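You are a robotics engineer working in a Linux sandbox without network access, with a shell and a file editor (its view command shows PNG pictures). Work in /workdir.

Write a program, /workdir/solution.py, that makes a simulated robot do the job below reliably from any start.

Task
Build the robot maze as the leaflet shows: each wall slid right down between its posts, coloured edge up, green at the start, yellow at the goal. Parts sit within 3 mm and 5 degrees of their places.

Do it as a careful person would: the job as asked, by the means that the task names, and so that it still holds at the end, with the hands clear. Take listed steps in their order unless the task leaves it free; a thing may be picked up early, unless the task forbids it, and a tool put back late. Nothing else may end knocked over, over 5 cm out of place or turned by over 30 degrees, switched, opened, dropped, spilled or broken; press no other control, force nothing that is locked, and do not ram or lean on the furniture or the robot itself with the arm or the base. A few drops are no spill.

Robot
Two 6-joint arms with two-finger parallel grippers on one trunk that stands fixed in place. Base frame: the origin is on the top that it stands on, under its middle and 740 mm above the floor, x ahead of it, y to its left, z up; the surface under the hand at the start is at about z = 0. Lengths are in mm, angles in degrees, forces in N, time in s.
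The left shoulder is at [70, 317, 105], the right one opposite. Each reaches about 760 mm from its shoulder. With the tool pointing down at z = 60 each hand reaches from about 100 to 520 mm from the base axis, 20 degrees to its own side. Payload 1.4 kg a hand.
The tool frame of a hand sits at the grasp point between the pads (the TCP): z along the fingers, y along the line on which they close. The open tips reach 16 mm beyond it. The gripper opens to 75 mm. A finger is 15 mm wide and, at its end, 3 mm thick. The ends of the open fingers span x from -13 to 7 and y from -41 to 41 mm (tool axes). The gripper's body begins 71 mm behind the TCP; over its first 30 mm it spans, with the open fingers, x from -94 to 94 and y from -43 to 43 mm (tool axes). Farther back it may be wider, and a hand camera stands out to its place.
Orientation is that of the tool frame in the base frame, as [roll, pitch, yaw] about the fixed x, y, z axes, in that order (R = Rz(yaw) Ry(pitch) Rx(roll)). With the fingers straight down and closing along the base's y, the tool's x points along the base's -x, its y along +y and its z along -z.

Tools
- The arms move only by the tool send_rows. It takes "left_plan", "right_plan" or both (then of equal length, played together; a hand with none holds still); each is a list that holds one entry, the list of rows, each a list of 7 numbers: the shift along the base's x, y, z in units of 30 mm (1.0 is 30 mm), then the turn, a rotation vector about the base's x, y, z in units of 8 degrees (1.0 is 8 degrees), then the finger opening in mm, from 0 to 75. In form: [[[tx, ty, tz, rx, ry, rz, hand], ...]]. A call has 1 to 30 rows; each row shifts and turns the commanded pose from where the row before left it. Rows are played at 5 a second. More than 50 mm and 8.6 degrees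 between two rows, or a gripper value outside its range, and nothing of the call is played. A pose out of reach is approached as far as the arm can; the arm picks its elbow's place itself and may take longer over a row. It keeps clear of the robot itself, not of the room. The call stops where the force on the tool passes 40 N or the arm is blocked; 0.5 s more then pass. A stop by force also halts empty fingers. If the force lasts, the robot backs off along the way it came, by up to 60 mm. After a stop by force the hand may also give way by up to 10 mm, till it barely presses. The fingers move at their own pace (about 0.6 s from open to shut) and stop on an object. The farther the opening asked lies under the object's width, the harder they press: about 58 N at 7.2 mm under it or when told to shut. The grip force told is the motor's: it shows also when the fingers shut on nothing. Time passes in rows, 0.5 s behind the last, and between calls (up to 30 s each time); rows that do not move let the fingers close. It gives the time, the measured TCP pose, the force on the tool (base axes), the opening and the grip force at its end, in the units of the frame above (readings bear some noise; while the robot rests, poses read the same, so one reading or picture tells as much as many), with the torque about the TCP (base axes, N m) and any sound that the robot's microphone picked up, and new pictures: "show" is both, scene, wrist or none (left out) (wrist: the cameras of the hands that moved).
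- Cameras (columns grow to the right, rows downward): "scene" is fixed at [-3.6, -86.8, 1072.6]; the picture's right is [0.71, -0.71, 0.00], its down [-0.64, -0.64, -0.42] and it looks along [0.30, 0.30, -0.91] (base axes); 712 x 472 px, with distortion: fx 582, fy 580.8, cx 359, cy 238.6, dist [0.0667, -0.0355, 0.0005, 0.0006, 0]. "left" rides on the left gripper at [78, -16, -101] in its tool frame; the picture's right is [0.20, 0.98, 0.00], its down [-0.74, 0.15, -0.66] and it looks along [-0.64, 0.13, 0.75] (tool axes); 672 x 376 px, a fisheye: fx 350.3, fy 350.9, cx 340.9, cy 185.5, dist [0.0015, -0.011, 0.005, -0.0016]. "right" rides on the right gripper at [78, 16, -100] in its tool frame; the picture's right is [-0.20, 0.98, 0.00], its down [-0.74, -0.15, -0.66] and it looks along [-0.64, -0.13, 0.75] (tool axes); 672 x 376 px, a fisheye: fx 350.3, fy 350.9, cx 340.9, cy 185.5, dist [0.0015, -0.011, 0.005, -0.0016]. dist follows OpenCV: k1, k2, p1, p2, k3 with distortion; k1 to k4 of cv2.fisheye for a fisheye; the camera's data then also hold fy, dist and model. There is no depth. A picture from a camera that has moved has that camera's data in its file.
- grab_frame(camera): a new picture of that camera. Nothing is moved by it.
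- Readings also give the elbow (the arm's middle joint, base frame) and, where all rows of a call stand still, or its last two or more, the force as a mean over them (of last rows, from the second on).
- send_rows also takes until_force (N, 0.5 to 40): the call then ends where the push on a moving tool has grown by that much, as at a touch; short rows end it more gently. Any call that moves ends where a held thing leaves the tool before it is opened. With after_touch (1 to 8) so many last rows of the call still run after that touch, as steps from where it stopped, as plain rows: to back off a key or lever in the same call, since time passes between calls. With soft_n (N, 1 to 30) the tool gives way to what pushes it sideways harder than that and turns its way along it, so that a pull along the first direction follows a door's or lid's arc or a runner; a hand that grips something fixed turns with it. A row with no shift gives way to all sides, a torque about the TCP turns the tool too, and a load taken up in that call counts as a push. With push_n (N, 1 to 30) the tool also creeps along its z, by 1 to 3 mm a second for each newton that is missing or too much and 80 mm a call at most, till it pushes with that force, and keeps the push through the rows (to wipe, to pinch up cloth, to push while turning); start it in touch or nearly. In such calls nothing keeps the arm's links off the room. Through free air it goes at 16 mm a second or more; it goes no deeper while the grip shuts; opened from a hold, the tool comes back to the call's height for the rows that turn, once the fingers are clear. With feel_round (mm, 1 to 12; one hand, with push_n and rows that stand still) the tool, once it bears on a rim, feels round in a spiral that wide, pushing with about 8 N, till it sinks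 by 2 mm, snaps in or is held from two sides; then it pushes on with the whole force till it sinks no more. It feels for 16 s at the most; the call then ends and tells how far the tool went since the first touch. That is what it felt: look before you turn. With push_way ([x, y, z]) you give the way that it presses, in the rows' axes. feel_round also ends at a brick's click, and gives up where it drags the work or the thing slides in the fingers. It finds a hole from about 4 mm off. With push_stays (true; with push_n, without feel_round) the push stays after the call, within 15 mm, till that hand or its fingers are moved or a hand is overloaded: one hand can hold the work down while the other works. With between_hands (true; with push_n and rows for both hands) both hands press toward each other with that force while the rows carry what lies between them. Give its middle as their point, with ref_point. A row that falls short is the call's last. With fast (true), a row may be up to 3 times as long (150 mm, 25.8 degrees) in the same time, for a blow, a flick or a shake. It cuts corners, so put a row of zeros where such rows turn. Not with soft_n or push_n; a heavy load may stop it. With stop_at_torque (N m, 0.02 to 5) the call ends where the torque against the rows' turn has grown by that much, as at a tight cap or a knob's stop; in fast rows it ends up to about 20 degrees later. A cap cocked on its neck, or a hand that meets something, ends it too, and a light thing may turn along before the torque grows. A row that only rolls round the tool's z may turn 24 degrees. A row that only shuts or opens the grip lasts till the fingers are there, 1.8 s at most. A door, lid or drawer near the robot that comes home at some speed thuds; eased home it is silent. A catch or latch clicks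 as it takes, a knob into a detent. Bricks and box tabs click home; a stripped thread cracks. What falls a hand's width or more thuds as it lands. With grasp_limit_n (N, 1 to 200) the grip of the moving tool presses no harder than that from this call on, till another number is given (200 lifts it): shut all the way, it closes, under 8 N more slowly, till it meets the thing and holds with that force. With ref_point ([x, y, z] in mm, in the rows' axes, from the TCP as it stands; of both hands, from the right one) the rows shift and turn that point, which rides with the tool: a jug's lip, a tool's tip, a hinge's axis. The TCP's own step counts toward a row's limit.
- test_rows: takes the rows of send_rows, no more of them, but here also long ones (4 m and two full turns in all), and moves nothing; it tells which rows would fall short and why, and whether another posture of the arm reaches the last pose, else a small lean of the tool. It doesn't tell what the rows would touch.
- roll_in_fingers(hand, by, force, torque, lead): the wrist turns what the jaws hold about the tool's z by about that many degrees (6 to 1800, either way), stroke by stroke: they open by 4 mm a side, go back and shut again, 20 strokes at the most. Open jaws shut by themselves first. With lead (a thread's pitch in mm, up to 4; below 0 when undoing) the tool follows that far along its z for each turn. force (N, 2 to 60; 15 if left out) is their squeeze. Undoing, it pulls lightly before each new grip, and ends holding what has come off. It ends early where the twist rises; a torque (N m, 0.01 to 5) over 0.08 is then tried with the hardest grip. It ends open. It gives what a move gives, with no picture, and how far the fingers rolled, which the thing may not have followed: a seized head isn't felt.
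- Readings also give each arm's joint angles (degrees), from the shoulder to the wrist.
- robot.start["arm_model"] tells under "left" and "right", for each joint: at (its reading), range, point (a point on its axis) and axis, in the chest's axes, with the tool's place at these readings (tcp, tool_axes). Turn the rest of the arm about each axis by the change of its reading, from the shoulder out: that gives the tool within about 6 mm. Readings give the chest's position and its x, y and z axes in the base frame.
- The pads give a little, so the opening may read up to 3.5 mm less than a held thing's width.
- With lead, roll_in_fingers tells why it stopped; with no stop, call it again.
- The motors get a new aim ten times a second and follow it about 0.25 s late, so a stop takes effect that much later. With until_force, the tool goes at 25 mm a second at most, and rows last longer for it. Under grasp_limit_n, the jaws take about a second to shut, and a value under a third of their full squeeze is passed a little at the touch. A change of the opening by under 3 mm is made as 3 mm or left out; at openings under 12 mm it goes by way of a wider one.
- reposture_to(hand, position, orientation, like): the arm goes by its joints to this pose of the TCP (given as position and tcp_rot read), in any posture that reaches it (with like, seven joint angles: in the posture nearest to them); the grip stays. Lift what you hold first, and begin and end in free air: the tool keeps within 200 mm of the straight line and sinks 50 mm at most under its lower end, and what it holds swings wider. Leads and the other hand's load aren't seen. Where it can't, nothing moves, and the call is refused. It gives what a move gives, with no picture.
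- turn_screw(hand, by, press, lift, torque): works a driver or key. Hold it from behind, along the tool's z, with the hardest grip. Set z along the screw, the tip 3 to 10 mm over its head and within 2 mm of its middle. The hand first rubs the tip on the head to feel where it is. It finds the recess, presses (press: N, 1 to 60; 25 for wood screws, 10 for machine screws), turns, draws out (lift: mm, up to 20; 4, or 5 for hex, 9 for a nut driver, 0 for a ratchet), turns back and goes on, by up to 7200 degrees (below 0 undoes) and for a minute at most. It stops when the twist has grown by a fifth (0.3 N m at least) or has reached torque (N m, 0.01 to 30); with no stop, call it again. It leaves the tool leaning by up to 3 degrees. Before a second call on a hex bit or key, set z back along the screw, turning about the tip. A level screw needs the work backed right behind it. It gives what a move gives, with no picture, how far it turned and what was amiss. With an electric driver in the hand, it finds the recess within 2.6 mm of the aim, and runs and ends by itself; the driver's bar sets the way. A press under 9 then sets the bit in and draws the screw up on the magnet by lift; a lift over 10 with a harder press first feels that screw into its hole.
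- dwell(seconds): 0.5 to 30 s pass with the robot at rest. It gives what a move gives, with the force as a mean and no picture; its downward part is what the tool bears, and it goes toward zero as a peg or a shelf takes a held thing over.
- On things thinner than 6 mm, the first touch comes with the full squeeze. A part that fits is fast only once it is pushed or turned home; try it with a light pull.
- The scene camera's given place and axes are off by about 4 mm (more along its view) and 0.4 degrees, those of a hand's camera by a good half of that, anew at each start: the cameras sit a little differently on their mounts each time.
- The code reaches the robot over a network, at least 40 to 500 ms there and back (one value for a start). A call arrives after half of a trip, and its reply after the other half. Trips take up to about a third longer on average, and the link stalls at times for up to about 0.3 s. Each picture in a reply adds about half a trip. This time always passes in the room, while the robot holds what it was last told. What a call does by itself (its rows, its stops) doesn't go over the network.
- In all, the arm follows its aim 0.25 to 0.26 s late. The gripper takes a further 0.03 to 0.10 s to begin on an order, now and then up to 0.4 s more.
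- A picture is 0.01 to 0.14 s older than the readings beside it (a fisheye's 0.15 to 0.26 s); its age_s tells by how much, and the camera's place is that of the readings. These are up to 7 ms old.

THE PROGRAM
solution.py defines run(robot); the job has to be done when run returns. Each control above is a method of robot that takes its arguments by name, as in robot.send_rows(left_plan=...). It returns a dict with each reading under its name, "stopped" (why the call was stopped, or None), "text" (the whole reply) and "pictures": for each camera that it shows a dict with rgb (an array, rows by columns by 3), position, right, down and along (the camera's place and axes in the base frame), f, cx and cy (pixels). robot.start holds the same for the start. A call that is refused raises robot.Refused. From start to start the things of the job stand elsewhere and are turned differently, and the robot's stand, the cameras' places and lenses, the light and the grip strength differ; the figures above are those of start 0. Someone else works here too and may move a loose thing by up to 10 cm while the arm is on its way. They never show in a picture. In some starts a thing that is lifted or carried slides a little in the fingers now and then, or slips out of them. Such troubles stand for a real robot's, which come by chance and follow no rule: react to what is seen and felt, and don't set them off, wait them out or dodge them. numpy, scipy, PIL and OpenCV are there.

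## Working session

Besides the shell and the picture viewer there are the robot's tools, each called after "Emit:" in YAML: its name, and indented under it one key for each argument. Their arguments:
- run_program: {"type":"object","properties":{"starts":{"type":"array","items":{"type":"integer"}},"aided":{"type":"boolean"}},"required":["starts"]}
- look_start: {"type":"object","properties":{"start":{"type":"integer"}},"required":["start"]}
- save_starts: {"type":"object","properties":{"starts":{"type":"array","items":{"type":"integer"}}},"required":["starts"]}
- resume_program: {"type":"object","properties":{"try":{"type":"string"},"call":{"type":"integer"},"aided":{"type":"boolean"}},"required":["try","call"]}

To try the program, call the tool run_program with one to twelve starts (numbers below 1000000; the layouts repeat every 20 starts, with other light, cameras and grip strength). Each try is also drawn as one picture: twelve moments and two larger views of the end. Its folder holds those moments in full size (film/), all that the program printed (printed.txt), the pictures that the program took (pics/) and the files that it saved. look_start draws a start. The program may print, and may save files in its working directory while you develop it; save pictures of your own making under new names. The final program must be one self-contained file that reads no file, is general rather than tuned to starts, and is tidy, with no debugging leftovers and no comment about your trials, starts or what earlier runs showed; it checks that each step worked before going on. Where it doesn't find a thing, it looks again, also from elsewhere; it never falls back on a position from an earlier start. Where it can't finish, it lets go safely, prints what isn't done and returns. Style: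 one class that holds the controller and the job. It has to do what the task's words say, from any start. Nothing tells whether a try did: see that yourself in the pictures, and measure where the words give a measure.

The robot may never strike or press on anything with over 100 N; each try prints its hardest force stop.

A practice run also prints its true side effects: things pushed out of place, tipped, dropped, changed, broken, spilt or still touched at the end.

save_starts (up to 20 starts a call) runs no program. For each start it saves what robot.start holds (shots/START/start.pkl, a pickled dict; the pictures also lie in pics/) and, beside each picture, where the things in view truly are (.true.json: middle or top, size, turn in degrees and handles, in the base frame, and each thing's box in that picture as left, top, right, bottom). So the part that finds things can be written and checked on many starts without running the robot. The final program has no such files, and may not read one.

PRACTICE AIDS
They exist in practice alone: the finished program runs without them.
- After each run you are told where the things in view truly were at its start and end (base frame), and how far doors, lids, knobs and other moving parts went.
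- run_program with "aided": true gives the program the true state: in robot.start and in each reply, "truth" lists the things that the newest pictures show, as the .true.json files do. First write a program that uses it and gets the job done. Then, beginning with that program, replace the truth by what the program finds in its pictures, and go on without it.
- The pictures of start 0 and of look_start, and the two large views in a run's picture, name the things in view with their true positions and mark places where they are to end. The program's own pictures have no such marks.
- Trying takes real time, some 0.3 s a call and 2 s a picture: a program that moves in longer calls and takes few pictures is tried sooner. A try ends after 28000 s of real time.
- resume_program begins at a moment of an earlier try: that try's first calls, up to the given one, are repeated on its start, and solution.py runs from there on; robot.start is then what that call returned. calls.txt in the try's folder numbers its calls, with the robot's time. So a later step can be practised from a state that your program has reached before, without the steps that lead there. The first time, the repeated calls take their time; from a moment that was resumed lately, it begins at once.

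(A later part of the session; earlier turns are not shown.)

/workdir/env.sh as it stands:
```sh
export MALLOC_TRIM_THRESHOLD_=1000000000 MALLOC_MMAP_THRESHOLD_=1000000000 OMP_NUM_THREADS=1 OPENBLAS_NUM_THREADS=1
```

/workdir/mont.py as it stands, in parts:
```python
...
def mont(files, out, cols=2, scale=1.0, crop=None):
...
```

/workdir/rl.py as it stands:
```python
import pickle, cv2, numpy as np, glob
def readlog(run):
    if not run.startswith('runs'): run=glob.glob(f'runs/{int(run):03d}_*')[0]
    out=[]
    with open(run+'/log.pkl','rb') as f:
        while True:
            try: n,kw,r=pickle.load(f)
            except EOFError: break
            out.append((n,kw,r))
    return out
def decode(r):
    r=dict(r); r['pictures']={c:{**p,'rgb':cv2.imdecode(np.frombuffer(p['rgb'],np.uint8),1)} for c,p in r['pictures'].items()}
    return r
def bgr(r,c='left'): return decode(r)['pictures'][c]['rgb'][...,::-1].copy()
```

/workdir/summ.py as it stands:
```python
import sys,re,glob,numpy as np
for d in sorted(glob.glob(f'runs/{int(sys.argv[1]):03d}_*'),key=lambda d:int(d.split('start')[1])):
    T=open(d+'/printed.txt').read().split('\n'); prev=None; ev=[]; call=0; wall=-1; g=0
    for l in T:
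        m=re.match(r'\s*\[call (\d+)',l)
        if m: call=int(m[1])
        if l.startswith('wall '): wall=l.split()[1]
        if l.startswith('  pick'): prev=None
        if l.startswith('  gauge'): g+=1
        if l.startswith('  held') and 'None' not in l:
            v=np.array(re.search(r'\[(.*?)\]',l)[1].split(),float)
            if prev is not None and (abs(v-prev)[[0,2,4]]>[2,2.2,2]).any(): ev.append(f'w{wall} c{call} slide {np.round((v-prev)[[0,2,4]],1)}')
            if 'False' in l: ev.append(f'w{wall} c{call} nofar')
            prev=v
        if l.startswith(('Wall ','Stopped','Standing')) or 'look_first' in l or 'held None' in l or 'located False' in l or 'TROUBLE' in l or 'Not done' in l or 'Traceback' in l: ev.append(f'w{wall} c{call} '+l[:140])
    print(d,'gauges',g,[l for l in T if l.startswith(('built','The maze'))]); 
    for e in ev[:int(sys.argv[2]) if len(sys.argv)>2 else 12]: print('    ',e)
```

Emit:
run_program:
  starts: [22,24,26,27,28,29,31,32,33,34,35,36]

```text
start 22: the program ran to its end; ended at 413 s after 162 calls; force stops 0; side effects: none; picture: runs/009_start22/film.png
truly, at the start (base frame, mm): red-topped wall middle [238.0, 506.0, 23.0], turned -90.0 degrees; red-topped wall middle [284.0, 54.0, 23.0], turned -90.0 degrees; red-topped wall middle [330.0, 506.0, 23.0], turned -90.0 degrees; red-topped wall middle [376.0, 54.0, 23.0], turned -90.0 degrees; yellow-topped wall middle [284.0, 506.0, 23.0], turned -90.0 degrees; green-topped wall middle [330.0, 54.0, 23.0], turned -90.0 degrees; red-topped wall middle [376.0, 506.0, 23.0], turned -90.0 degrees; red-topped wall middle [422.0, 506.0, 23.0], turned -90.0 degrees; red-topped wall middle [238.0, 54.0, 23.0], turned -90.0 degrees; red-topped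 wall middle [422.0, 54.0, 23.0], turned -90.0 degrees; red scrap tray middle [315.0, -185.0, 13.0], turned -90.0 degrees; new servo middle [275.0, -470.0, 24.0], turned -82.0 degrees; leaflet middle [587.0, -450.0, 133.0], turned -90.0 degrees; burnt servo middle [405.0, -565.0, 24.0], turned -102.0 degrees; scanner head middle [284.0, -565.0, 19.0], turned -75.0 degrees
truly, at the end (base frame, mm): red-topped wall middle [285.0, 325.0, 28.0], turned -180.0 degrees; red-topped wall middle [285.0, 145.0, 28.0], turned 0.0 degrees; red-topped wall middle [375.0, 415.0, 28.0], turned -180.0 degrees; red-topped wall middle [375.0, 235.0, 28.0], turned 0.0 degrees; yellow-topped wall middle [420.0, 190.0, 28.0], turned 91.0 degrees; green-topped wall middle [285.0, 415.0, 28.0], turned 1.0 degrees; red-topped wall middle [420.0, 370.0, 28.0], turned -90.0 degrees; red-topped wall middle [420.0, 280.0, 28.0], turned 91.0 degrees; red-topped wall middle [240.0, 280.0, 28.0], turned -90.0 degrees; red-topped wall middle [240.0, 190.0, 28.0], turned -90.0 degrees; red scrap tray middle [315.0, -185.0, 13.0], turned -90.0 degrees; new servo middle [275.0, -470.0, 24.0], turned -82.0 degrees; leaflet middle [587.0, -450.0, 133.0], turned -90.0 degrees; burnt servo middle [405.0, -565.0, 24.0], turned -102.0 degrees; scanner head middle [284.0, -565.0, 19.0], turned -75.0 degrees
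                                                                                                                                                                                                                                                                                                                                                                                                                                                                                                                                                                                                                                                                                                                                                                                                                                                                                                                                                                                                                                                                                                                                                                                                                                                                                                                                                                                                                                                                                                                                                                                                                                                                                                                                                                                                                                                                                                                                                                                                                                                                                                                                                                                                                                                                                                                                                                                                                                                                                                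                                                                                   
real 398 cpu 26

start 24: the program ran to its end; ended at 442 s after 174 calls; force stops 0; side effects: none; picture: runs/009_start24/film.png
truly, at the start (base frame, mm): red-topped wall middle [238.0, 506.0, 23.0], turned -90.0 degrees; red-topped wall middle [284.0, 54.0, 23.0], turned -90.0 degrees; red-topped wall middle [330.0, 506.0, 23.0], turned -90.0 degrees; red-topped wall middle [376.0, 54.0, 23.0], turned -90.0 degrees; yellow-topped wall middle [284.0, 506.0, 23.0], turned -90.0 degrees; green-topped wall middle [330.0, 54.0, 23.0], turned -90.0 degrees; red-topped wall middle [376.0, 506.0, 23.0], turned -90.0 degrees; red-topped wall middle [422.0, 506.0, 23.0], turned -90.0 degrees; red-topped wall middle [238.0, 54.0, 23.0], turned -90.0 degrees; red-topped wall middle [422.0, 54.0, 23.0], turned -90.0 degrees; red scrap tray middle [315.0, -185.0, 13.0], turned -90.0 degrees; new servo middle [275.0, -470.0, 24.0], turned -82.0 degrees; leaflet middle [587.0, -450.0, 133.0], turned -90.0 degrees; burnt servo middle [405.0, -565.0, 24.0], turned -102.0 degrees; scanner head middle [284.0, -565.0, 19.0], turned -75.0 degrees
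truly, at the end (base frame, mm): red-topped wall middle [240.0, 280.0, 28.0], turned 90.0 degrees; red-topped wall middle [285.0, 145.0, 28.0], turned 0.0 degrees; red-topped wall middle [285.0, 325.0, 28.0], turned -180.0 degrees; red-topped wall middle [375.0, 235.0, 28.0], turned 0.0 degrees; yellow-topped wall middle [420.0, 190.0, 28.0], turned 90.0 degrees; green-topped wall middle [285.0, 415.0, 28.0], turned 0.0 degrees; red-topped wall middle [375.0, 415.0, 28.0], turned -180.0 degrees; red-topped wall middle [420.0, 370.0, 28.0], turned -90.0 degrees; red-topped wall middle [240.0, 190.0, 28.0], turned -90.0 degrees; red-topped wall middle [420.0, 280.0, 28.0], turned -90.0 degrees; red scrap tray middle [315.0, -185.0, 13.0], turned -90.0 degrees; new servo middle [275.0, -470.0, 24.0], turned -82.0 degrees; leaflet middle [587.0, -450.0, 133.0], turned -90.0 degrees; burnt servo middle [405.0, -565.0, 24.0], turned -102.0 degrees; scanner head middle [284.0, -565.0, 19.0], turned -75.0 degrees
                                                                                                                                                                                                                                                                                                                                                                                                                                                                                                                                                                                                                                                                                                                                                                                                                                                                                                                                                                                                                                                                                                                                                                                                                                                                                                                                                                                                                                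                                                                                                                                                                                                                                                                                                                                                                                                                                                                                                                                                                                                                                                                                                                                                                                                                                                                                                                                                                                                                                                                                                                                                   
real 425 cpu 31

start 26: the program ran to its end; ended at 392 s after 162 calls; force stops 0; side effects: none; picture: runs/009_start26/film.png
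truly, at the start (base frame, mm): red-topped wall middle [238.0, 506.0, 23.0], turned -90.0 degrees; red-topped wall middle [284.0, 54.0, 23.0], turned -90.0 degrees; red-topped wall middle [330.0, 506.0, 23.0], turned -90.0 degrees; red-topped wall middle [376.0, 54.0, 23.0], turned -90.0 degrees; yellow-topped wall middle [284.0, 506.0, 23.0], turned -90.0 degrees; green-topped wall middle [330.0, 54.0, 23.0], turned -90.0 degrees; red-topped wall middle [376.0, 506.0, 23.0], turned -90.0 degrees; red-topped wall middle [422.0, 506.0, 23.0], turned -90.0 degrees; red-topped wall middle [238.0, 54.0, 23.0], turned -90.0 degrees; red-topped wall middle [422.0, 54.0, 23.0], turned -90.0 degrees; red scrap tray middle [315.0, -185.0, 13.0], turned -90.0 degrees; new servo middle [275.0, -470.0, 24.0], turned -82.0 degrees; leaflet middle [587.0, -450.0, 133.0], turned -90.0 degrees; burnt servo middle [405.0, -565.0, 24.0], turned -102.0 degrees; scanner head middle [284.0, -565.0, 19.0], turned -75.0 degrees
truly, at the end (base frame, mm): red-topped wall middle [285.0, 325.0, 28.0], turned -180.0 degrees; red-topped wall middle [285.0, 145.0, 28.0], turned 0.0 degrees; red-topped wall middle [375.0, 415.0, 28.0], turned -179.0 degrees; red-topped wall middle [375.0, 235.0, 28.0], turned 0.0 degrees; yellow-topped wall middle [420.0, 190.0, 28.0], turned 90.0 degrees; green-topped wall middle [285.0, 415.0, 28.0], turned 0.0 degrees; red-topped wall middle [420.0, 370.0, 28.0], turned -90.0 degrees; red-topped wall middle [420.0, 280.0, 28.0], turned 90.0 degrees; red-topped wall middle [240.0, 280.0, 28.0], turned -90.0 degrees; red-topped wall middle [240.0, 190.0, 28.0], turned -90.0 degrees; red scrap tray middle [315.0, -185.0, 13.0], turned -90.0 degrees; new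 servo middle [275.0, -470.0, 24.0], turned -82.0 degrees; leaflet middle [587.0, -450.0, 133.0], turned -90.0 degrees; burnt servo middle [405.0, -565.0, 24.0], turned -102.0 degrees; scanner head middle [284.0, -565.0, 19.0], turned -75.0 degrees
                                                                                                                                                                                                                                                                                                                                                                                                                                                                                                                                                                                                                                                                                                                                                                                                                                                                                                                                                                                                                                                                                                                                                                                                                                                                                                                                                                                                                                                                                                                                                                                                                                                                                                                                                                                                                                                                                                                                                                                                                                                                                                                                                                                                                                       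                                                                                                                                                                                                                                                                                                                                            
real 398 cpu 27

start 27: the program ran to its end; ended at 374 s after 158 calls; force stops 0; side effects: none; picture: runs/009_start27/film.png
truly, at the start (base frame, mm): red-topped wall middle [238.0, 506.0, 23.0], turned -90.0 degrees; red-topped wall middle [284.0, 54.0, 23.0], turned -90.0 degrees; red-topped wall middle [330.0, 506.0, 23.0], turned -90.0 degrees; red-topped wall middle [376.0, 54.0, 23.0], turned -90.0 degrees; yellow-topped wall middle [284.0, 506.0, 23.0], turned -90.0 degrees; green-topped wall middle [330.0, 54.0, 23.0], turned -90.0 degrees; red-topped wall middle [376.0, 506.0, 23.0], turned -90.0 degrees; red-topped wall middle [422.0, 506.0, 23.0], turned -90.0 degrees; red-topped wall middle [238.0, 54.0, 23.0], turned -90.0 degrees; red-topped wall middle [422.0, 54.0, 23.0], turned -90.0 degrees; red scrap tray middle [315.0, -185.0, 13.0], turned -90.0 degrees; new servo middle [275.0, -470.0, 24.0], turned -82.0 degrees; leaflet middle [587.0, -450.0, 133.0], turned -90.0 degrees; burnt servo middle [405.0, -565.0, 24.0], turned -102.0 degrees; scanner head middle [284.0, -565.0, 19.0], turned -75.0 degrees
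truly, at the end (base frame, mm): red-topped wall middle [240.0, 280.0, 28.0], turned 90.0 degrees; red-topped wall middle [285.0, 145.0, 28.0], turned 0.0 degrees; red-topped wall middle [285.0, 325.0, 28.0], turned -180.0 degrees; red-topped wall middle [375.0, 235.0, 28.0], turned 0.0 degrees; yellow-topped wall middle [420.0, 190.0, 28.0], turned 91.0 degrees; green-topped wall middle [285.0, 415.0, 28.0], turned 0.0 degrees; red-topped wall middle [375.0, 415.0, 28.0], turned -180.0 degrees; red-topped wall middle [420.0, 370.0, 28.0], turned -90.0 degrees; red-topped wall middle [240.0, 190.0, 28.0], turned -90.0 degrees; red-topped wall middle [420.0, 280.0, 28.0], turned -90.0 degrees; red scrap tray middle [315.0, -185.0, 13.0], turned -90.0 degrees; new servo middle [275.0, -470.0, 24.0], turned -82.0 degrees; leaflet middle [587.0, -450.0, 133.0], turned -90.0 degrees; burnt servo middle [405.0, -565.0, 24.0], turned -102.0 degrees; scanner head middle [284.0, -565.0, 19.0], turned -75.0 degrees
                                                                                                                                                                                                                                                                                                                                                                                                                                                                                                                                                                                                                                                                                                                                                                                                                                                                                                                                                                                                                                                                                                                                                                                                                                                                                                                                                                                                                                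                                                                                                                                                                                                                                                                                                                                                                                                                                                                                                                                                                                                                                                                                                                                                                                                                                                                                                                                                                                                                                                                                                                                                   
real 383 cpu 27

start 28: the program ran to its end; ended at 402 s after 176 calls; force stops 0; side effects: none; picture: runs/009_start28/film.png
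truly, at the start (base frame, mm): red-topped wall middle [238.0, 506.0, 23.0], turned -90.0 degrees; red-topped wall middle [284.0, 54.0, 23.0], turned -90.0 degrees; red-topped wall middle [330.0, 506.0, 23.0], turned -90.0 degrees; red-topped wall middle [376.0, 54.0, 23.0], turned -90.0 degrees; yellow-topped wall middle [284.0, 506.0, 23.0], turned -90.0 degrees; green-topped wall middle [330.0, 54.0, 23.0], turned -90.0 degrees; red-topped wall middle [376.0, 506.0, 23.0], turned -90.0 degrees; red-topped wall middle [422.0, 506.0, 23.0], turned -90.0 degrees; red-topped wall middle [238.0, 54.0, 23.0], turned -90.0 degrees; red-topped wall middle [422.0, 54.0, 23.0], turned -90.0 degrees; red scrap tray middle [315.0, -185.0, 13.0], turned -90.0 degrees; new servo middle [275.0, -470.0, 24.0], turned -82.0 degrees; leaflet middle [587.0, -450.0, 133.0], turned -90.0 degrees; burnt servo middle [405.0, -565.0, 24.0], turned -102.0 degrees; scanner head middle [284.0, -565.0, 19.0], turned -75.0 degrees
truly, at the end (base frame, mm): red-topped wall middle [240.0, 280.0, 28.0], turned 90.0 degrees; red-topped wall middle [285.0, 145.0, 28.0], turned 0.0 degrees; red-topped wall middle [285.0, 325.0, 28.0], turned -180.0 degrees; red-topped wall middle [375.0, 235.0, 28.0], turned 0.0 degrees; yellow-topped wall middle [420.0, 190.0, 28.0], turned 90.0 degrees; green-topped wall middle [285.0, 415.0, 28.0], turned 0.0 degrees; red-topped wall middle [375.0, 415.0, 28.0], turned -180.0 degrees; red-topped wall middle [420.0, 370.0, 28.0], turned -90.0 degrees; red-topped wall middle [240.0, 190.0, 28.0], turned -90.0 degrees; red-topped wall middle [420.0, 280.0, 28.0], turned -89.0 degrees; red scrap tray middle [315.0, -185.0, 13.0], turned -90.0 degrees; new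 servo middle [275.0, -470.0, 24.0], turned -82.0 degrees; leaflet middle [587.0, -450.0, 133.0], turned -90.0 degrees; burnt servo middle [405.0, -565.0, 24.0], turned -102.0 degrees; scanner head middle [284.0, -565.0, 19.0], turned -75.0 degrees
                                                                                                                                                                                                                                                                                                                                                                                                                                                                                                                                                                                                                                                                                                                                                                                                                                                                                                                                                                                                                                                                                                                                                                                                                                                                                                                                                                                                                                                                                                                                                                                                                                                                                                                                                                                                                                                                                                                                                                                                                                                                                                                                                                                                                                       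                                                                                                                                                                                                                                                                                                                                            
real 433 cpu 30

start 29: the program ran to its end; ended at 388 s after 157 calls; force stops 0; side effects: none; picture: runs/009_start29/film.png
truly, at the start (base frame, mm): red-topped wall middle [238.0, 506.0, 23.0], turned -90.0 degrees; red-topped wall middle [284.0, 54.0, 23.0], turned -90.0 degrees; red-topped wall middle [330.0, 506.0, 23.0], turned -90.0 degrees; red-topped wall middle [376.0, 54.0, 23.0], turned -90.0 degrees; yellow-topped wall middle [284.0, 506.0, 23.0], turned -90.0 degrees; green-topped wall middle [330.0, 54.0, 23.0], turned -90.0 degrees; red-topped wall middle [376.0, 506.0, 23.0], turned -90.0 degrees; red-topped wall middle [422.0, 506.0, 23.0], turned -90.0 degrees; red-topped wall middle [238.0, 54.0, 23.0], turned -90.0 degrees; red-topped wall middle [422.0, 54.0, 23.0], turned -90.0 degrees; red scrap tray middle [315.0, -185.0, 13.0], turned -90.0 degrees; new servo middle [275.0, -470.0, 24.0], turned -82.0 degrees; leaflet middle [587.0, -450.0, 133.0], turned -90.0 degrees; burnt servo middle [405.0, -565.0, 24.0], turned -102.0 degrees; scanner head middle [284.0, -565.0, 19.0], turned -75.0 degrees
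truly, at the end (base frame, mm): red-topped wall middle [240.0, 280.0, 28.0], turned 90.0 degrees; red-topped wall middle [285.0, 145.0, 28.0], turned 0.0 degrees; red-topped wall middle [285.0, 325.0, 28.0], turned -180.0 degrees; red-topped wall middle [375.0, 235.0, 28.0], turned 0.0 degrees; yellow-topped wall middle [420.0, 190.0, 28.0], turned 90.0 degrees; green-topped wall middle [285.0, 415.0, 28.0], turned 0.0 degrees; red-topped wall middle [375.0, 415.0, 28.0], turned -180.0 degrees; red-topped wall middle [420.0, 370.0, 28.0], turned -90.0 degrees; red-topped wall middle [240.0, 190.0, 28.0], turned -90.0 degrees; red-topped wall middle [420.0, 280.0, 28.0], turned -90.0 degrees; red scrap tray middle [315.0, -185.0, 13.0], turned -90.0 degrees; new servo middle [275.0, -470.0, 24.0], turned -82.0 degrees; leaflet middle [587.0, -450.0, 133.0], turned -90.0 degrees; burnt servo middle [405.0, -565.0, 24.0], turned -102.0 degrees; scanner head middle [284.0, -565.0, 19.0], turned -75.0 degrees
                                                                                                                                                                                                                                                                                                                                                                                                                                                                                                                                                                                                                                                                                                                                                                                                                                                                                                                                                                                                                                                                                                                                                                                                                                                                                                                                                                                                                                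                                                                                                                                                                                                                                                                                                                                                                                                                                                                                                                                                                                                                                                                                                                                                                                                                                                                                                                                                                                                                                                                                                                                                   
real 372 cpu 26

start 31: the program ran to its end; ended at 428 s after 175 calls; force stops 0; side effects: none; picture: runs/009_start31/film.png
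truly, at the start (base frame, mm): red-topped wall middle [238.0, 506.0, 23.0], turned -90.0 degrees; red-topped wall middle [284.0, 54.0, 23.0], turned -90.0 degrees; red-topped wall middle [330.0, 506.0, 23.0], turned -90.0 degrees; red-topped wall middle [376.0, 54.0, 23.0], turned -90.0 degrees; yellow-topped wall middle [284.0, 506.0, 23.0], turned -90.0 degrees; green-topped wall middle [330.0, 54.0, 23.0], turned -90.0 degrees; red-topped wall middle [376.0, 506.0, 23.0], turned -90.0 degrees; red-topped wall middle [422.0, 506.0, 23.0], turned -90.0 degrees; red-topped wall middle [238.0, 54.0, 23.0], turned -90.0 degrees; red-topped wall middle [422.0, 54.0, 23.0], turned -90.0 degrees; red scrap tray middle [315.0, -185.0, 13.0], turned -90.0 degrees; new servo middle [275.0, -470.0, 24.0], turned -82.0 degrees; leaflet middle [587.0, -450.0, 133.0], turned -90.0 degrees; burnt servo middle [405.0, -565.0, 24.0], turned -102.0 degrees; scanner head middle [284.0, -565.0, 19.0], turned -75.0 degrees
truly, at the end (base frame, mm): red-topped wall middle [285.0, 325.0, 28.0], turned -180.0 degrees; red-topped wall middle [285.0, 145.0, 28.0], turned 0.0 degrees; red-topped wall middle [375.0, 415.0, 28.0], turned -180.0 degrees; red-topped wall middle [375.0, 235.0, 28.0], turned 0.0 degrees; yellow-topped wall middle [420.0, 190.0, 28.0], turned 90.0 degrees; green-topped wall middle [285.0, 415.0, 28.0], turned 1.0 degrees; red-topped wall middle [420.0, 370.0, 28.0], turned -90.0 degrees; red-topped wall middle [420.0, 280.0, 28.0], turned 91.0 degrees; red-topped wall middle [240.0, 280.0, 28.0], turned -90.0 degrees; red-topped wall middle [240.0, 190.0, 28.0], turned -90.0 degrees; red scrap tray middle [315.0, -185.0, 13.0], turned -90.0 degrees; new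 servo middle [275.0, -470.0, 24.0], turned -82.0 degrees; leaflet middle [587.0, -450.0, 133.0], turned -90.0 degrees; burnt servo middle [405.0, -565.0, 24.0], turned -102.0 degrees; scanner head middle [284.0, -565.0, 19.0], turned -75.0 degrees
                                                                                                                                                                                                                                                                                                                                                                                                                                                                                                                                                                                                                                                                                                                                                                                                                                                                                                                                                                                                                                                                                                                                                                                                                                                                                                                                                                                                                                                                                                                                                                                                                                                                                                                                                                                                                                                                                                                                                                                                                                                                                                                                                                                                                                       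                                                                                                                                                                                                                                                                                                                                            
real 408 cpu 35

start 32: the program ran to its end; ended at 412 s after 156 calls; force stops 0; side effects: none; picture: runs/009_start32/film.png
truly, at the start (base frame, mm): red-topped wall middle [238.0, 506.0, 23.0], turned -90.0 degrees; red-topped wall middle [284.0, 54.0, 23.0], turned -90.0 degrees; red-topped wall middle [330.0, 506.0, 23.0], turned -90.0 degrees; red-topped wall middle [376.0, 54.0, 23.0], turned -90.0 degrees; yellow-topped wall middle [284.0, 506.0, 23.0], turned -90.0 degrees; green-topped wall middle [330.0, 54.0, 23.0], turned -90.0 degrees; red-topped wall middle [376.0, 506.0, 23.0], turned -90.0 degrees; red-topped wall middle [422.0, 506.0, 23.0], turned -90.0 degrees; red-topped wall middle [238.0, 54.0, 23.0], turned -90.0 degrees; red-topped wall middle [422.0, 54.0, 23.0], turned -90.0 degrees; red scrap tray middle [315.0, -185.0, 13.0], turned -90.0 degrees; new servo middle [275.0, -470.0, 24.0], turned -82.0 degrees; leaflet middle [587.0, -450.0, 133.0], turned -90.0 degrees; burnt servo middle [405.0, -565.0, 24.0], turned -102.0 degrees; scanner head middle [284.0, -565.0, 19.0], turned -75.0 degrees
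truly, at the end (base frame, mm): red-topped wall middle [285.0, 325.0, 28.0], turned -180.0 degrees; red-topped wall middle [285.0, 145.0, 28.0], turned 0.0 degrees; red-topped wall middle [375.0, 415.0, 28.0], turned -180.0 degrees; red-topped wall middle [375.0, 235.0, 28.0], turned 0.0 degrees; yellow-topped wall middle [420.0, 190.0, 28.0], turned 90.0 degrees; green-topped wall middle [285.0, 415.0, 28.0], turned 0.0 degrees; red-topped wall middle [420.0, 370.0, 28.0], turned -90.0 degrees; red-topped wall middle [420.0, 280.0, 28.0], turned 90.0 degrees; red-topped wall middle [240.0, 280.0, 28.0], turned -90.0 degrees; red-topped wall middle [240.0, 190.0, 28.0], turned -90.0 degrees; red scrap tray middle [315.0, -185.0, 13.0], turned -90.0 degrees; new servo middle [275.0, -470.0, 24.0], turned -82.0 degrees; leaflet middle [587.0, -450.0, 133.0], turned -90.0 degrees; burnt servo middle [405.0, -565.0, 24.0], turned -102.0 degrees; scanner head middle [284.0, -565.0, 19.0], turned -75.0 degrees
                                                                                                                                                                                                                                                                                                                                                                                                                                                                                                                                                                                                                                                                                                                                                                                                                                                                                                                                                                                                                                                                                                                                                                                                                                                                                                                                                                                                                                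                                                                                                                                                                                                                                                                                                                                                                                                                                                                                                                                                                                                                                                                                                                                                                                                                                                                                                                                                                                                                                                                                                                                                   
real 379 cpu 26

start 33: the program ran to its end; ended at 381 s after 164 calls; force stops 0; side effects: none; picture: runs/009_start33/film.png
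truly, at the start (base frame, mm): red-topped wall middle [206.0, 510.0, 23.0], turned 96.0 degrees; red-topped wall middle [234.0, 54.0, 23.0], turned -90.0 degrees; red-topped wall middle [280.0, 506.0, 23.0], turned -90.0 degrees; red-topped wall middle [326.0, 54.0, 23.0], turned -90.0 degrees; yellow-topped wall middle [234.0, 506.0, 23.0], turned -90.0 degrees; green-topped wall middle [280.0, 54.0, 23.0], turned -90.0 degrees; red-topped wall middle [326.0, 506.0, 23.0], turned -90.0 degrees; red-topped wall middle [372.0, 506.0, 23.0], turned -90.0 degrees; red-topped wall middle [188.0, 54.0, 23.0], turned -90.0 degrees; red-topped wall middle [372.0, 54.0, 23.0], turned -90.0 degrees; leaflet middle [537.0, -450.0, 133.0], turned -90.0 degrees; red scrap tray middle [265.0, -185.0, 13.0], turned -90.0 degrees; new servo middle [225.0, -470.0, 24.0], turned -82.0 degrees; burnt servo middle [355.0, -565.0, 24.0], turned -102.0 degrees; scanner head middle [234.0, -565.0, 19.0], turned -75.0 degrees
truly, at the end (base frame, mm): red-topped wall middle [190.0, 189.0, 28.0], turned -90.0 degrees; red-topped wall middle [235.0, 145.0, 28.0], turned 0.0 degrees; red-topped wall middle [235.0, 325.0, 28.0], turned -180.0 degrees; red-topped wall middle [325.0, 235.0, 28.0], turned 0.0 degrees; yellow-topped wall middle [370.0, 190.0, 28.0], turned 90.0 degrees; green-topped wall middle [235.0, 415.0, 28.0], turned 0.0 degrees; red-topped wall middle [325.0, 415.0, 28.0], turned -179.0 degrees; red-topped wall middle [370.0, 370.0, 28.0], turned -90.0 degrees; red-topped wall middle [190.0, 280.0, 28.0], turned -90.0 degrees; red-topped wall middle [370.0, 280.0, 28.0], turned -90.0 degrees; leaflet middle [537.0, -450.0, 133.0], turned -90.0 degrees; red scrap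 tray middle [265.0, -185.0, 13.0], turned -90.0 degrees; new servo middle [225.0, -470.0, 24.0], turned -82.0 degrees; burnt servo middle [355.0, -565.0, 24.0], turned -102.0 degrees; scanner head middle [234.0, -565.0, 19.0], turned -75.0 degrees
                                                                                                                                                                                                                                                                                                                                                                                                                                                                                                                                                                                                                                                                                                                                                                                                                                                                                                                                                                                                                                                                                                                                                                                                                                                                                                                                                                                                                                                                                                                                                                                                                                                                                                                                                                                                                                                                                                                                                                                                                                                                                                                                                                                                                                       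                                                                                                                                                                                                                                                                                                                                            
real 393 cpu 28

start 34: the program ran to its end; ended at 379 s after 156 calls; force stops 0; side effects: none; picture: runs/009_start34/film.png
truly, at the start (base frame, mm): red-topped wall middle [188.0, 506.0, 23.0], turned -90.0 degrees; red-topped wall middle [234.0, 54.0, 23.0], turned -90.0 degrees; red-topped wall middle [280.0, 506.0, 23.0], turned -90.0 degrees; red-topped wall middle [326.0, 54.0, 23.0], turned -90.0 degrees; yellow-topped wall middle [234.0, 506.0, 23.0], turned -90.0 degrees; green-topped wall middle [280.0, 54.0, 23.0], turned -90.0 degrees; red-topped wall middle [326.0, 506.0, 23.0], turned -90.0 degrees; red-topped wall middle [372.0, 506.0, 23.0], turned -90.0 degrees; red-topped wall middle [188.0, 54.0, 23.0], turned -90.0 degrees; red-topped wall middle [372.0, 54.0, 23.0], turned -90.0 degrees; leaflet middle [537.0, -450.0, 133.0], turned -90.0 degrees; red scrap tray middle [265.0, -185.0, 13.0], turned -90.0 degrees; new servo middle [225.0, -470.0, 24.0], turned -82.0 degrees; burnt servo middle [355.0, -565.0, 24.0], turned -102.0 degrees; scanner head middle [234.0, -565.0, 19.0], turned -75.0 degrees
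truly, at the end (base frame, mm): red-topped wall middle [235.0, 325.0, 28.0], turned -180.0 degrees; red-topped wall middle [235.0, 145.0, 28.0], turned 0.0 degrees; red-topped wall middle [325.0, 415.0, 28.0], turned -179.0 degrees; red-topped wall middle [325.0, 235.0, 28.0], turned 0.0 degrees; yellow-topped wall middle [370.0, 190.0, 28.0], turned 90.0 degrees; green-topped wall middle [236.0, 415.0, 28.0], turned 0.0 degrees; red-topped wall middle [370.0, 370.0, 28.0], turned -90.0 degrees; red-topped wall middle [370.0, 280.0, 28.0], turned 90.0 degrees; red-topped wall middle [190.0, 280.0, 28.0], turned -90.0 degrees; red-topped wall middle [190.0, 190.0, 28.0], turned -90.0 degrees; leaflet middle [537.0, -450.0, 133.0], turned -90.0 degrees; red scrap tray middle [265.0, -185.0, 13.0], turned -90.0 degrees; new servo middle [225.0, -470.0, 24.0], turned -82.0 degrees; burnt servo middle [355.0, -565.0, 24.0], turned -102.0 degrees; scanner head middle [234.0, -565.0, 19.0], turned -75.0 degrees
                                                                                                                                                                                                                                                                                                                                                                                                                                                                                                                                                                                                                                                                                                                                                                                                                                                                                                                                                                                                                                                                                                                                                                                                                                                                                                                                                                                                                                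                                                                                                                                                                                                                                                                                                                                                                                                                                                                                                                                                                                                                                                                                                                                                                                                                                                                                                                                                                                                                                                                                                                                                   
real 378 cpu 25

start 35: the program ran to its end; ended at 405 s after 167 calls; force stops 0; side effects: none; picture: runs/009_start35/film.png
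truly, at the start (base frame, mm): red-topped wall middle [238.0, 506.0, 23.0], turned -90.0 degrees; red-topped wall middle [284.0, 54.0, 23.0], turned -90.0 degrees; red-topped wall middle [330.0, 506.0, 23.0], turned -90.0 degrees; red-topped wall middle [376.0, 54.0, 23.0], turned -90.0 degrees; yellow-topped wall middle [284.0, 506.0, 23.0], turned -90.0 degrees; green-topped wall middle [330.0, 54.0, 23.0], turned -90.0 degrees; red-topped wall middle [376.0, 506.0, 23.0], turned -90.0 degrees; red-topped wall middle [422.0, 506.0, 23.0], turned -90.0 degrees; red-topped wall middle [238.0, 54.0, 23.0], turned -90.0 degrees; red-topped wall middle [422.0, 54.0, 23.0], turned -90.0 degrees; red scrap tray middle [315.0, -185.0, 13.0], turned -90.0 degrees; new servo middle [275.0, -470.0, 24.0], turned -82.0 degrees; leaflet middle [587.0, -450.0, 133.0], turned -90.0 degrees; burnt servo middle [405.0, -565.0, 24.0], turned -102.0 degrees; scanner head middle [284.0, -565.0, 19.0], turned -75.0 degrees
truly, at the end (base frame, mm): red-topped wall middle [285.0, 325.0, 28.0], turned -180.0 degrees; red-topped wall middle [285.0, 145.0, 28.0], turned 0.0 degrees; red-topped wall middle [375.0, 415.0, 28.0], turned -179.0 degrees; red-topped wall middle [375.0, 235.0, 28.0], turned 0.0 degrees; yellow-topped wall middle [420.0, 190.0, 28.0], turned 90.0 degrees; green-topped wall middle [285.0, 415.0, 28.0], turned 1.0 degrees; red-topped wall middle [420.0, 370.0, 28.0], turned -90.0 degrees; red-topped wall middle [420.0, 280.0, 28.0], turned 90.0 degrees; red-topped wall middle [240.0, 280.0, 28.0], turned -90.0 degrees; red-topped wall middle [240.0, 190.0, 28.0], turned -90.0 degrees; red scrap tray middle [315.0, -185.0, 13.0], turned -90.0 degrees; new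 servo middle [275.0, -470.0, 24.0], turned -82.0 degrees; leaflet middle [587.0, -450.0, 133.0], turned -90.0 degrees; burnt servo middle [405.0, -565.0, 24.0], turned -102.0 degrees; scanner head middle [284.0, -565.0, 19.0], turned -75.0 degrees
                                                                                                                                                                                                                                                                                                                                                                                                                                                                                                                                                                                                                                                                                                                                                                                                                                                                                                                                                                                                                                                                                                                                                                                                                                                                                                                                                                                                                                                                                                                                                                                                                                                                                                                                                                                                                                                                                                                                                                                                                                                                                                                                                                                                                                       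                                                                                                                                                                                                                                                                                                                                            
real 404 cpu 30

start 36: the program ran to its end; ended at 388 s after 160 calls; force stops 0; side effects: none; picture: runs/009_start36/film.png
truly, at the start (base frame, mm): red-topped wall middle [238.0, 506.0, 23.0], turned -90.0 degrees; red-topped wall middle [284.0, 54.0, 23.0], turned -90.0 degrees; red-topped wall middle [330.0, 506.0, 23.0], turned -90.0 degrees; red-topped wall middle [376.0, 54.0, 23.0], turned -90.0 degrees; yellow-topped wall middle [284.0, 506.0, 23.0], turned -90.0 degrees; green-topped wall middle [330.0, 54.0, 23.0], turned -90.0 degrees; red-topped wall middle [376.0, 506.0, 23.0], turned -90.0 degrees; red-topped wall middle [422.0, 506.0, 23.0], turned -90.0 degrees; red-topped wall middle [238.0, 54.0, 23.0], turned -90.0 degrees; red-topped wall middle [406.0, 29.0, 23.0], turned 90.0 degrees; red scrap tray middle [315.0, -185.0, 13.0], turned -90.0 degrees; new servo middle [275.0, -470.0, 24.0], turned -82.0 degrees; leaflet middle [587.0, -450.0, 133.0], turned -90.0 degrees; burnt servo middle [405.0, -565.0, 24.0], turned -102.0 degrees; scanner head middle [284.0, -565.0, 19.0], turned -75.0 degrees
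truly, at the end (base frame, mm): red-topped wall middle [285.0, 325.0, 28.0], turned 180.0 degrees; red-topped wall middle [285.0, 145.0, 28.0], turned 0.0 degrees; red-topped wall middle [375.0, 415.0, 28.0], turned -180.0 degrees; red-topped wall middle [375.0, 235.0, 28.0], turned 0.0 degrees; yellow-topped wall middle [420.0, 190.0, 28.0], turned 90.0 degrees; green-topped wall middle [285.0, 415.0, 28.0], turned 0.0 degrees; red-topped wall middle [420.0, 370.0, 28.0], turned -90.0 degrees; red-topped wall middle [420.0, 280.0, 28.0], turned 90.0 degrees; red-topped wall middle [240.0, 280.0, 28.0], turned -90.0 degrees; red-topped wall middle [240.0, 190.0, 28.0], turned 90.0 degrees; red scrap tray middle [315.0, -185.0, 13.0], turned -90.0 degrees; new servo middle [275.0, -470.0, 24.0], turned -82.0 degrees; leaflet middle [587.0, -450.0, 133.0], turned -90.0 degrees; burnt servo middle [405.0, -565.0, 24.0], turned -102.0 degrees; scanner head middle [284.0, -565.0, 19.0], turned -75.0 degrees
                                                                                                                                                                                                                                                                                                                                                                                                                                                                                                                                                                                                                                                                                                                                                                                                                                                                                                                                                                                                                                                                                                                                                                                                                                                                                                                                                                                                                                  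                                                                                                                                                                                                                                                                                                                                                                                                                                                                                                                                                                                                                                                                                                                                                                                                                                                                                                                                                                                                                                                                                                                                                 
real 367 cpu 26
```

```bash
cd /workdir && source env.sh && python summ.py 9; cp main.py main_v3.py; tail -42 runs/009_start31/printed.txt | cut -c1-200; grep -h "moved" runs/009_*/printed.txt | awk '{print $(NF-2)}' | sort -n | tail -5
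```

```text
runs/009_start22 gauges 49 ['The maze is built.']
     w6 c105 Wall 7: the wall did not enter its grooves.
runs/009_start24 gauges 49 ['The maze is built.']
     w1 c21 Wall 2: the wall is no longer where it was.
     w3 c165 wall 3 t 407.2 {'look_first': True}
     w4 c166 wall 4 t 412.2 {'look_first': True}
     w5 c167 wall 5 t 415.8 {'look_first': True}
     w6 c168 wall 6 t 419.6 {'look_first': True}
     w8 c169 wall 8 t 423.7 {'look_first': True}
     w9 c170 wall 9 t 429.4 {'look_first': True}
runs/009_start26 gauges 51 ['The maze is built.']
runs/009_start27 gauges 48 ['The maze is built.']
     w5 c84 slide [-0.6  4.3 -1.3]
     w8 c130 slide [-1.2  5.2 -2.3]
     w9 c144 slide [-0.5  3.3 -1.7]
runs/009_start28 gauges 61 ['The maze is built.']
     w0 c15 Wall 1: the wall did not enter its grooves.
runs/009_start29 gauges 46 ['The maze is built.']
     w8 c130 slide [-0.5  4.7 -0.6]
runs/009_start31 gauges 55 ['The maze is built.']
     w7 c124 slide [ 1.1 -3.9 -1.1]
     w7 c125 slide [ 0.9 -3.5 -1.1]
     w7 c126 slide [-0.6  2.3  0.8]
     w7 c126 nofar
     w7 c129 slide [-0.7  4.5  2.1]
     w3 c167 wall 3 t 400.1 {'look_first': True}
     w4 c168 wall 4 t 404.7 {'look_first': True}
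     w5 c169 wall 5 t 408.4 {'look_first': True}
     w6 c170 wall 6 t 412.1 {'look_first': True}
     w7 c171 wall 7 t 415.9 {'look_first': True}
runs/009_start32 gauges 45 ['The maze is built.']
runs/009_start33 gauges 50 ['The maze is built.']
     w3 c54 slide [-0.2  3.  -1.4]
     w6 c103 Wall 7: the wall did not enter its grooves.
runs/009_start34 gauges 43 ['The maze is built.']
     w8 c152 wall 8 t 362.9 {'look_first': True}
runs/009_start35 gauges 54 ['The maze is built.']
     w5 c90 slide [-0.7  3.3 -1.6]
     w7 c118 slide [-0.3  2.7 -1.6]
     w9 c153 Wall 10: the wall did not enter its grooves.
runs/009_start36 gauges 47 ['The maze is built.']
  gauge [ 0.07 -0.45 36.28  0.22  0.05 -0.05] [1.0, 0.4, 2.1]
   [call 160 send_rows t=386.6]
  held [ 0.29  1.39 15.13  0.81 -0.23  0.21] 0.85 116 True
  gauge [ 0.21 -0.31 19.65  0.52  0.31 -0.09] [-2.6, 1.5, 0.3]
   [call 162 send_rows t=389.7]
  held [ 0.39  1.36 14.98  0.84 -0.06  0.26] 0.87 100 True
  gauge [-0.23 -0.06  0.3   0.79  0.76 -0.17] [-0.5, -0.7, 8.4]
   [call 165 send_rows t=393.9]
  in place left [0.18 0.32 1.08 0.58 1.02 0.24] 0.99
   [call 166 send_rows t=400.1]
   [call 167 grab_frame t=None]
  board [335.7 275.7  12.    0.    0.    0.1] [np.float64(0.88), np.float64(0.88)]
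  walls []
  in place scene [ 0.49 -0.15  1.53 -0.08  0.04  0.59] 1.00
  in place scene [ 0.42 -0.07  0.81 -0.29 -0.24  0.55] 1.00
  in place scene [ 0.18  0.06  0.35 -0.38 -0.17  0.27] 1.00
  in place scene None 0.0
wall 3 t 400.1 {'look_first': True}
   [call 168 send_rows t=404.7]
  in place left [ 0.18  0.43  1.17 -1.14  1.81  0.74] 0.99
  in place scene None 0.0
wall 4 t 404.7 {'look_first': True}
   [call 169 send_rows t=408.4]
  in place left [-0.2   0.45 -0.01 -1.18  0.54  0.75] 0.99
  in place scene None 1.0
wall 5 t 408.4 {'look_first': True}
   [call 170 send_rows t=412.1]
  in place left [-0.29  0.29 -0.64 -1.28  1.11  0.68] 0.99
  in place scene None 1.0
wall 6 t 412.1 {'look_first': True}
   [call 171 send_rows t=415.9]
  in place left [-0.02  0.42  0.4  -1.7   1.56  0.12] 0.95
  in place scene None 0.0
wall 7 t 415.9 {'look_first': True}
   [call 172 send_rows t=419.7]
  in place left [-0.28  0.34 -0.63 -1.7   0.74  0.53] 0.99
  in place scene [-0.13 -0.03  0.05  0.16  0.6  -0.11] 1.00
  in place scene [-0.05 -0.05  0.27  0.21  0.6   0.1 ] 1.00
   [call 175 send_rows t=427.5]
The maze is built.
                                                                                                                                                                                                        
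real 408 cpu 35
7.2
7.6
8.0
8.0
12.5
```

```bash
cd /workdir && source env.sh && head -8 runs/009_start24/printed.txt | cut -c1-260; awk '/^wall 1 /,/^wall 2 /' runs/009_start24/printed.txt | head -16 | cut -c1-260; awk '/^wall 7 /,/^wall 8 /' runs/009_start31/printed.txt | head -36; python - <<'E'
from rl import *; from mont import mont
ims=[]
for run,i in (('runs/009_start24',0),('runs/009_start24',21),('runs/009_start31',167),('runs/009_start24',165)):
    L=readlog(run); r=L[i][2]; c='scene' if 'scene' in r['pictures'] else 'left'
    p=r['pictures'][c]; print(run,i,p['position'],p['f'])
    ims.append(bgr(r,c))
mont(ims,'tmp/a.png',2,1.25)
E
```

```text
  board [329.5 284.   12.   -0.    0.   -0.2] [np.float64(0.99)]
  walls [('r', 421, 59, 90), ('r', 422, 510, 90), ('r', 375, 58, 90), ('r', 376, 509, 90), ('r', 330, 509, 90), ('r', 283, 59, 90), ('r', 238, 59, 89), ('g', 329, 59, 90)]
   [call 1 send_rows t=5.5]
  located True 0.97 496 [-2.72  5.67  1.85  1.86  0.76 -1.93]
   [call 2 send_rows t=9.0]
  located True 0.92 439 [-3.14  4.1   2.34  1.46  0.86 -1.93]
   [call 3 send_rows t=13.2]
  located True 0.98 312 [ 0.1   8.9   2.16  2.35  0.25 -2.09]
wall 1 t 53.8 {}
   [call 21 send_rows t=59.3]
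Wall 2: the wall is no longer where it was.
   [call 24 send_rows t=67.1]
   [call 25 grab_frame t=None]
  board [329.6 284.   12.   -0.    0.   -0.1] [np.float64(0.99), np.float64(0.99)]
  walls [('r', 421, 59, 89), ('r', 422, 510, 90), ('r', 375, 58, 90), ('r', 376, 509, 90), ('r', 330, 509, 90), ('r', 283, 59, 90), ('r', 238, 59, 89), ('r', 240, 510, 91), ('g', 329, 59, 89)]
   [call 26 send_rows t=73.8]
  in place left None 0.05
   [call 27 send_rows t=78.6]
  pick red [421.4  56.   21.    0.   -0.   90. ] moved 2.9 room 43
   [call 28 send_rows t=81.5]
  refit [420.1  58.   20.5   0.1   0.1 -90. ] 0.86 139
   [call 32 send_rows t=87.6]
  held [ 1.14  0.27 13.14 -0.04 -1.    0.56] 0.88 103 True
  grip 7.1 51.4
wall 7 t 278.1 {}
   [call 117 send_rows t=283.7]
  pick red [290.2  48.6  23.2  -0.   -0.   90. ] moved 1.9 room 42
   [call 118 send_rows t=286.4]
  refit [289.7  50.3  25.    0.   -0.  -89.8] 0.94 151
   [call 122 send_rows t=292.5]
  held [ 0.93  1.3  15.67 -0.04 -0.95  0.37] 0.91 96 True
  grip 7.5 52.5
   [call 123 send_rows t=297.9]
  held [ 1.23  1.46 14.54  0.13 -1.05  0.06] 0.91 144 True
  gauge [-0.19  0.46 47.71  0.98 -0.45  0.45] [1.3, 0.4, 1.0]
   [call 124 send_rows t=301.1]
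  held [ 2.31  0.97 10.66 -0.1  -2.17  0.01] 0.87 142 True
  gauge [-1.36 -1.25 41.46  1.07 -1.02  0.15] [0.8, 0.4, 0.8]
   [call 125 send_rows t=304.7]
  held [ 3.23  0.51  7.13 -0.43 -3.24  0.07] 0.86 150 True
  gauge [ 0.05  0.38 40.11  1.2  -1.04 -0.57] [1.2, 0.4, 1.6]
   [call 126 send_rows t=308.6]
  held [ 2.67  0.78  9.47 -0.2  -2.39  0.07] 0.94 144 False
  gauge [-0.62  0.02 33.61  0.98  0.94 -0.07] [1.5, 0.3, 1.5]
   [call 127 send_rows t=311.4]
  held [ 2.49  0.7   8.92 -0.15 -3.13  0.16] 0.87 139 True
  gauge [-0.81 -0.33 18.55  0.67  0.57  0.2 ] [0.7, -0.5, 2.4]
   [call 129 send_rows t=315.4]
  held [ 1.76  1.21 13.39  0.22 -1.05  0.  ] 0.91 133 True
  gauge [-1.46 -0.05  2.77  2.58  2.44  0.3 ] [0.8, -0.4, 11.9]
   [call 131 send_rows t=318.6]
  held [ 2.14  1.19 13.33  0.35 -0.96 -0.  ] 0.86 102 True
  gauge [-2.16 -0.24  1.46  1.64  1.28  0.39] [5.6, -0.1, 15.5]
   [call 134 send_rows t=323.3]
  in place left [-0.44  0.13 -0.14 -0.97  0.25  0.34] 0.99
wall 8 t 323.3 {}
wall 7 t 415.9 {'look_first': True}
   [call 172 send_rows t=419.7]
  in place left [-0.28  0.34 -0.63 -1.7   0.74  0.53] 0.99
  in place scene [-0.13 -0.03  0.05  0.16  0.6  -0.11] 1.00
runs/009_start24 0 [  66.6  269.7 1102.3] 504.1
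runs/009_start24 21 [472.3 379.3 165.1] 350.3
runs/009_start31 167 [  37.6  306.5 1093.2] 501.2
runs/009_start24 165 [  66.6  269.7 1102.3] 504.1
```

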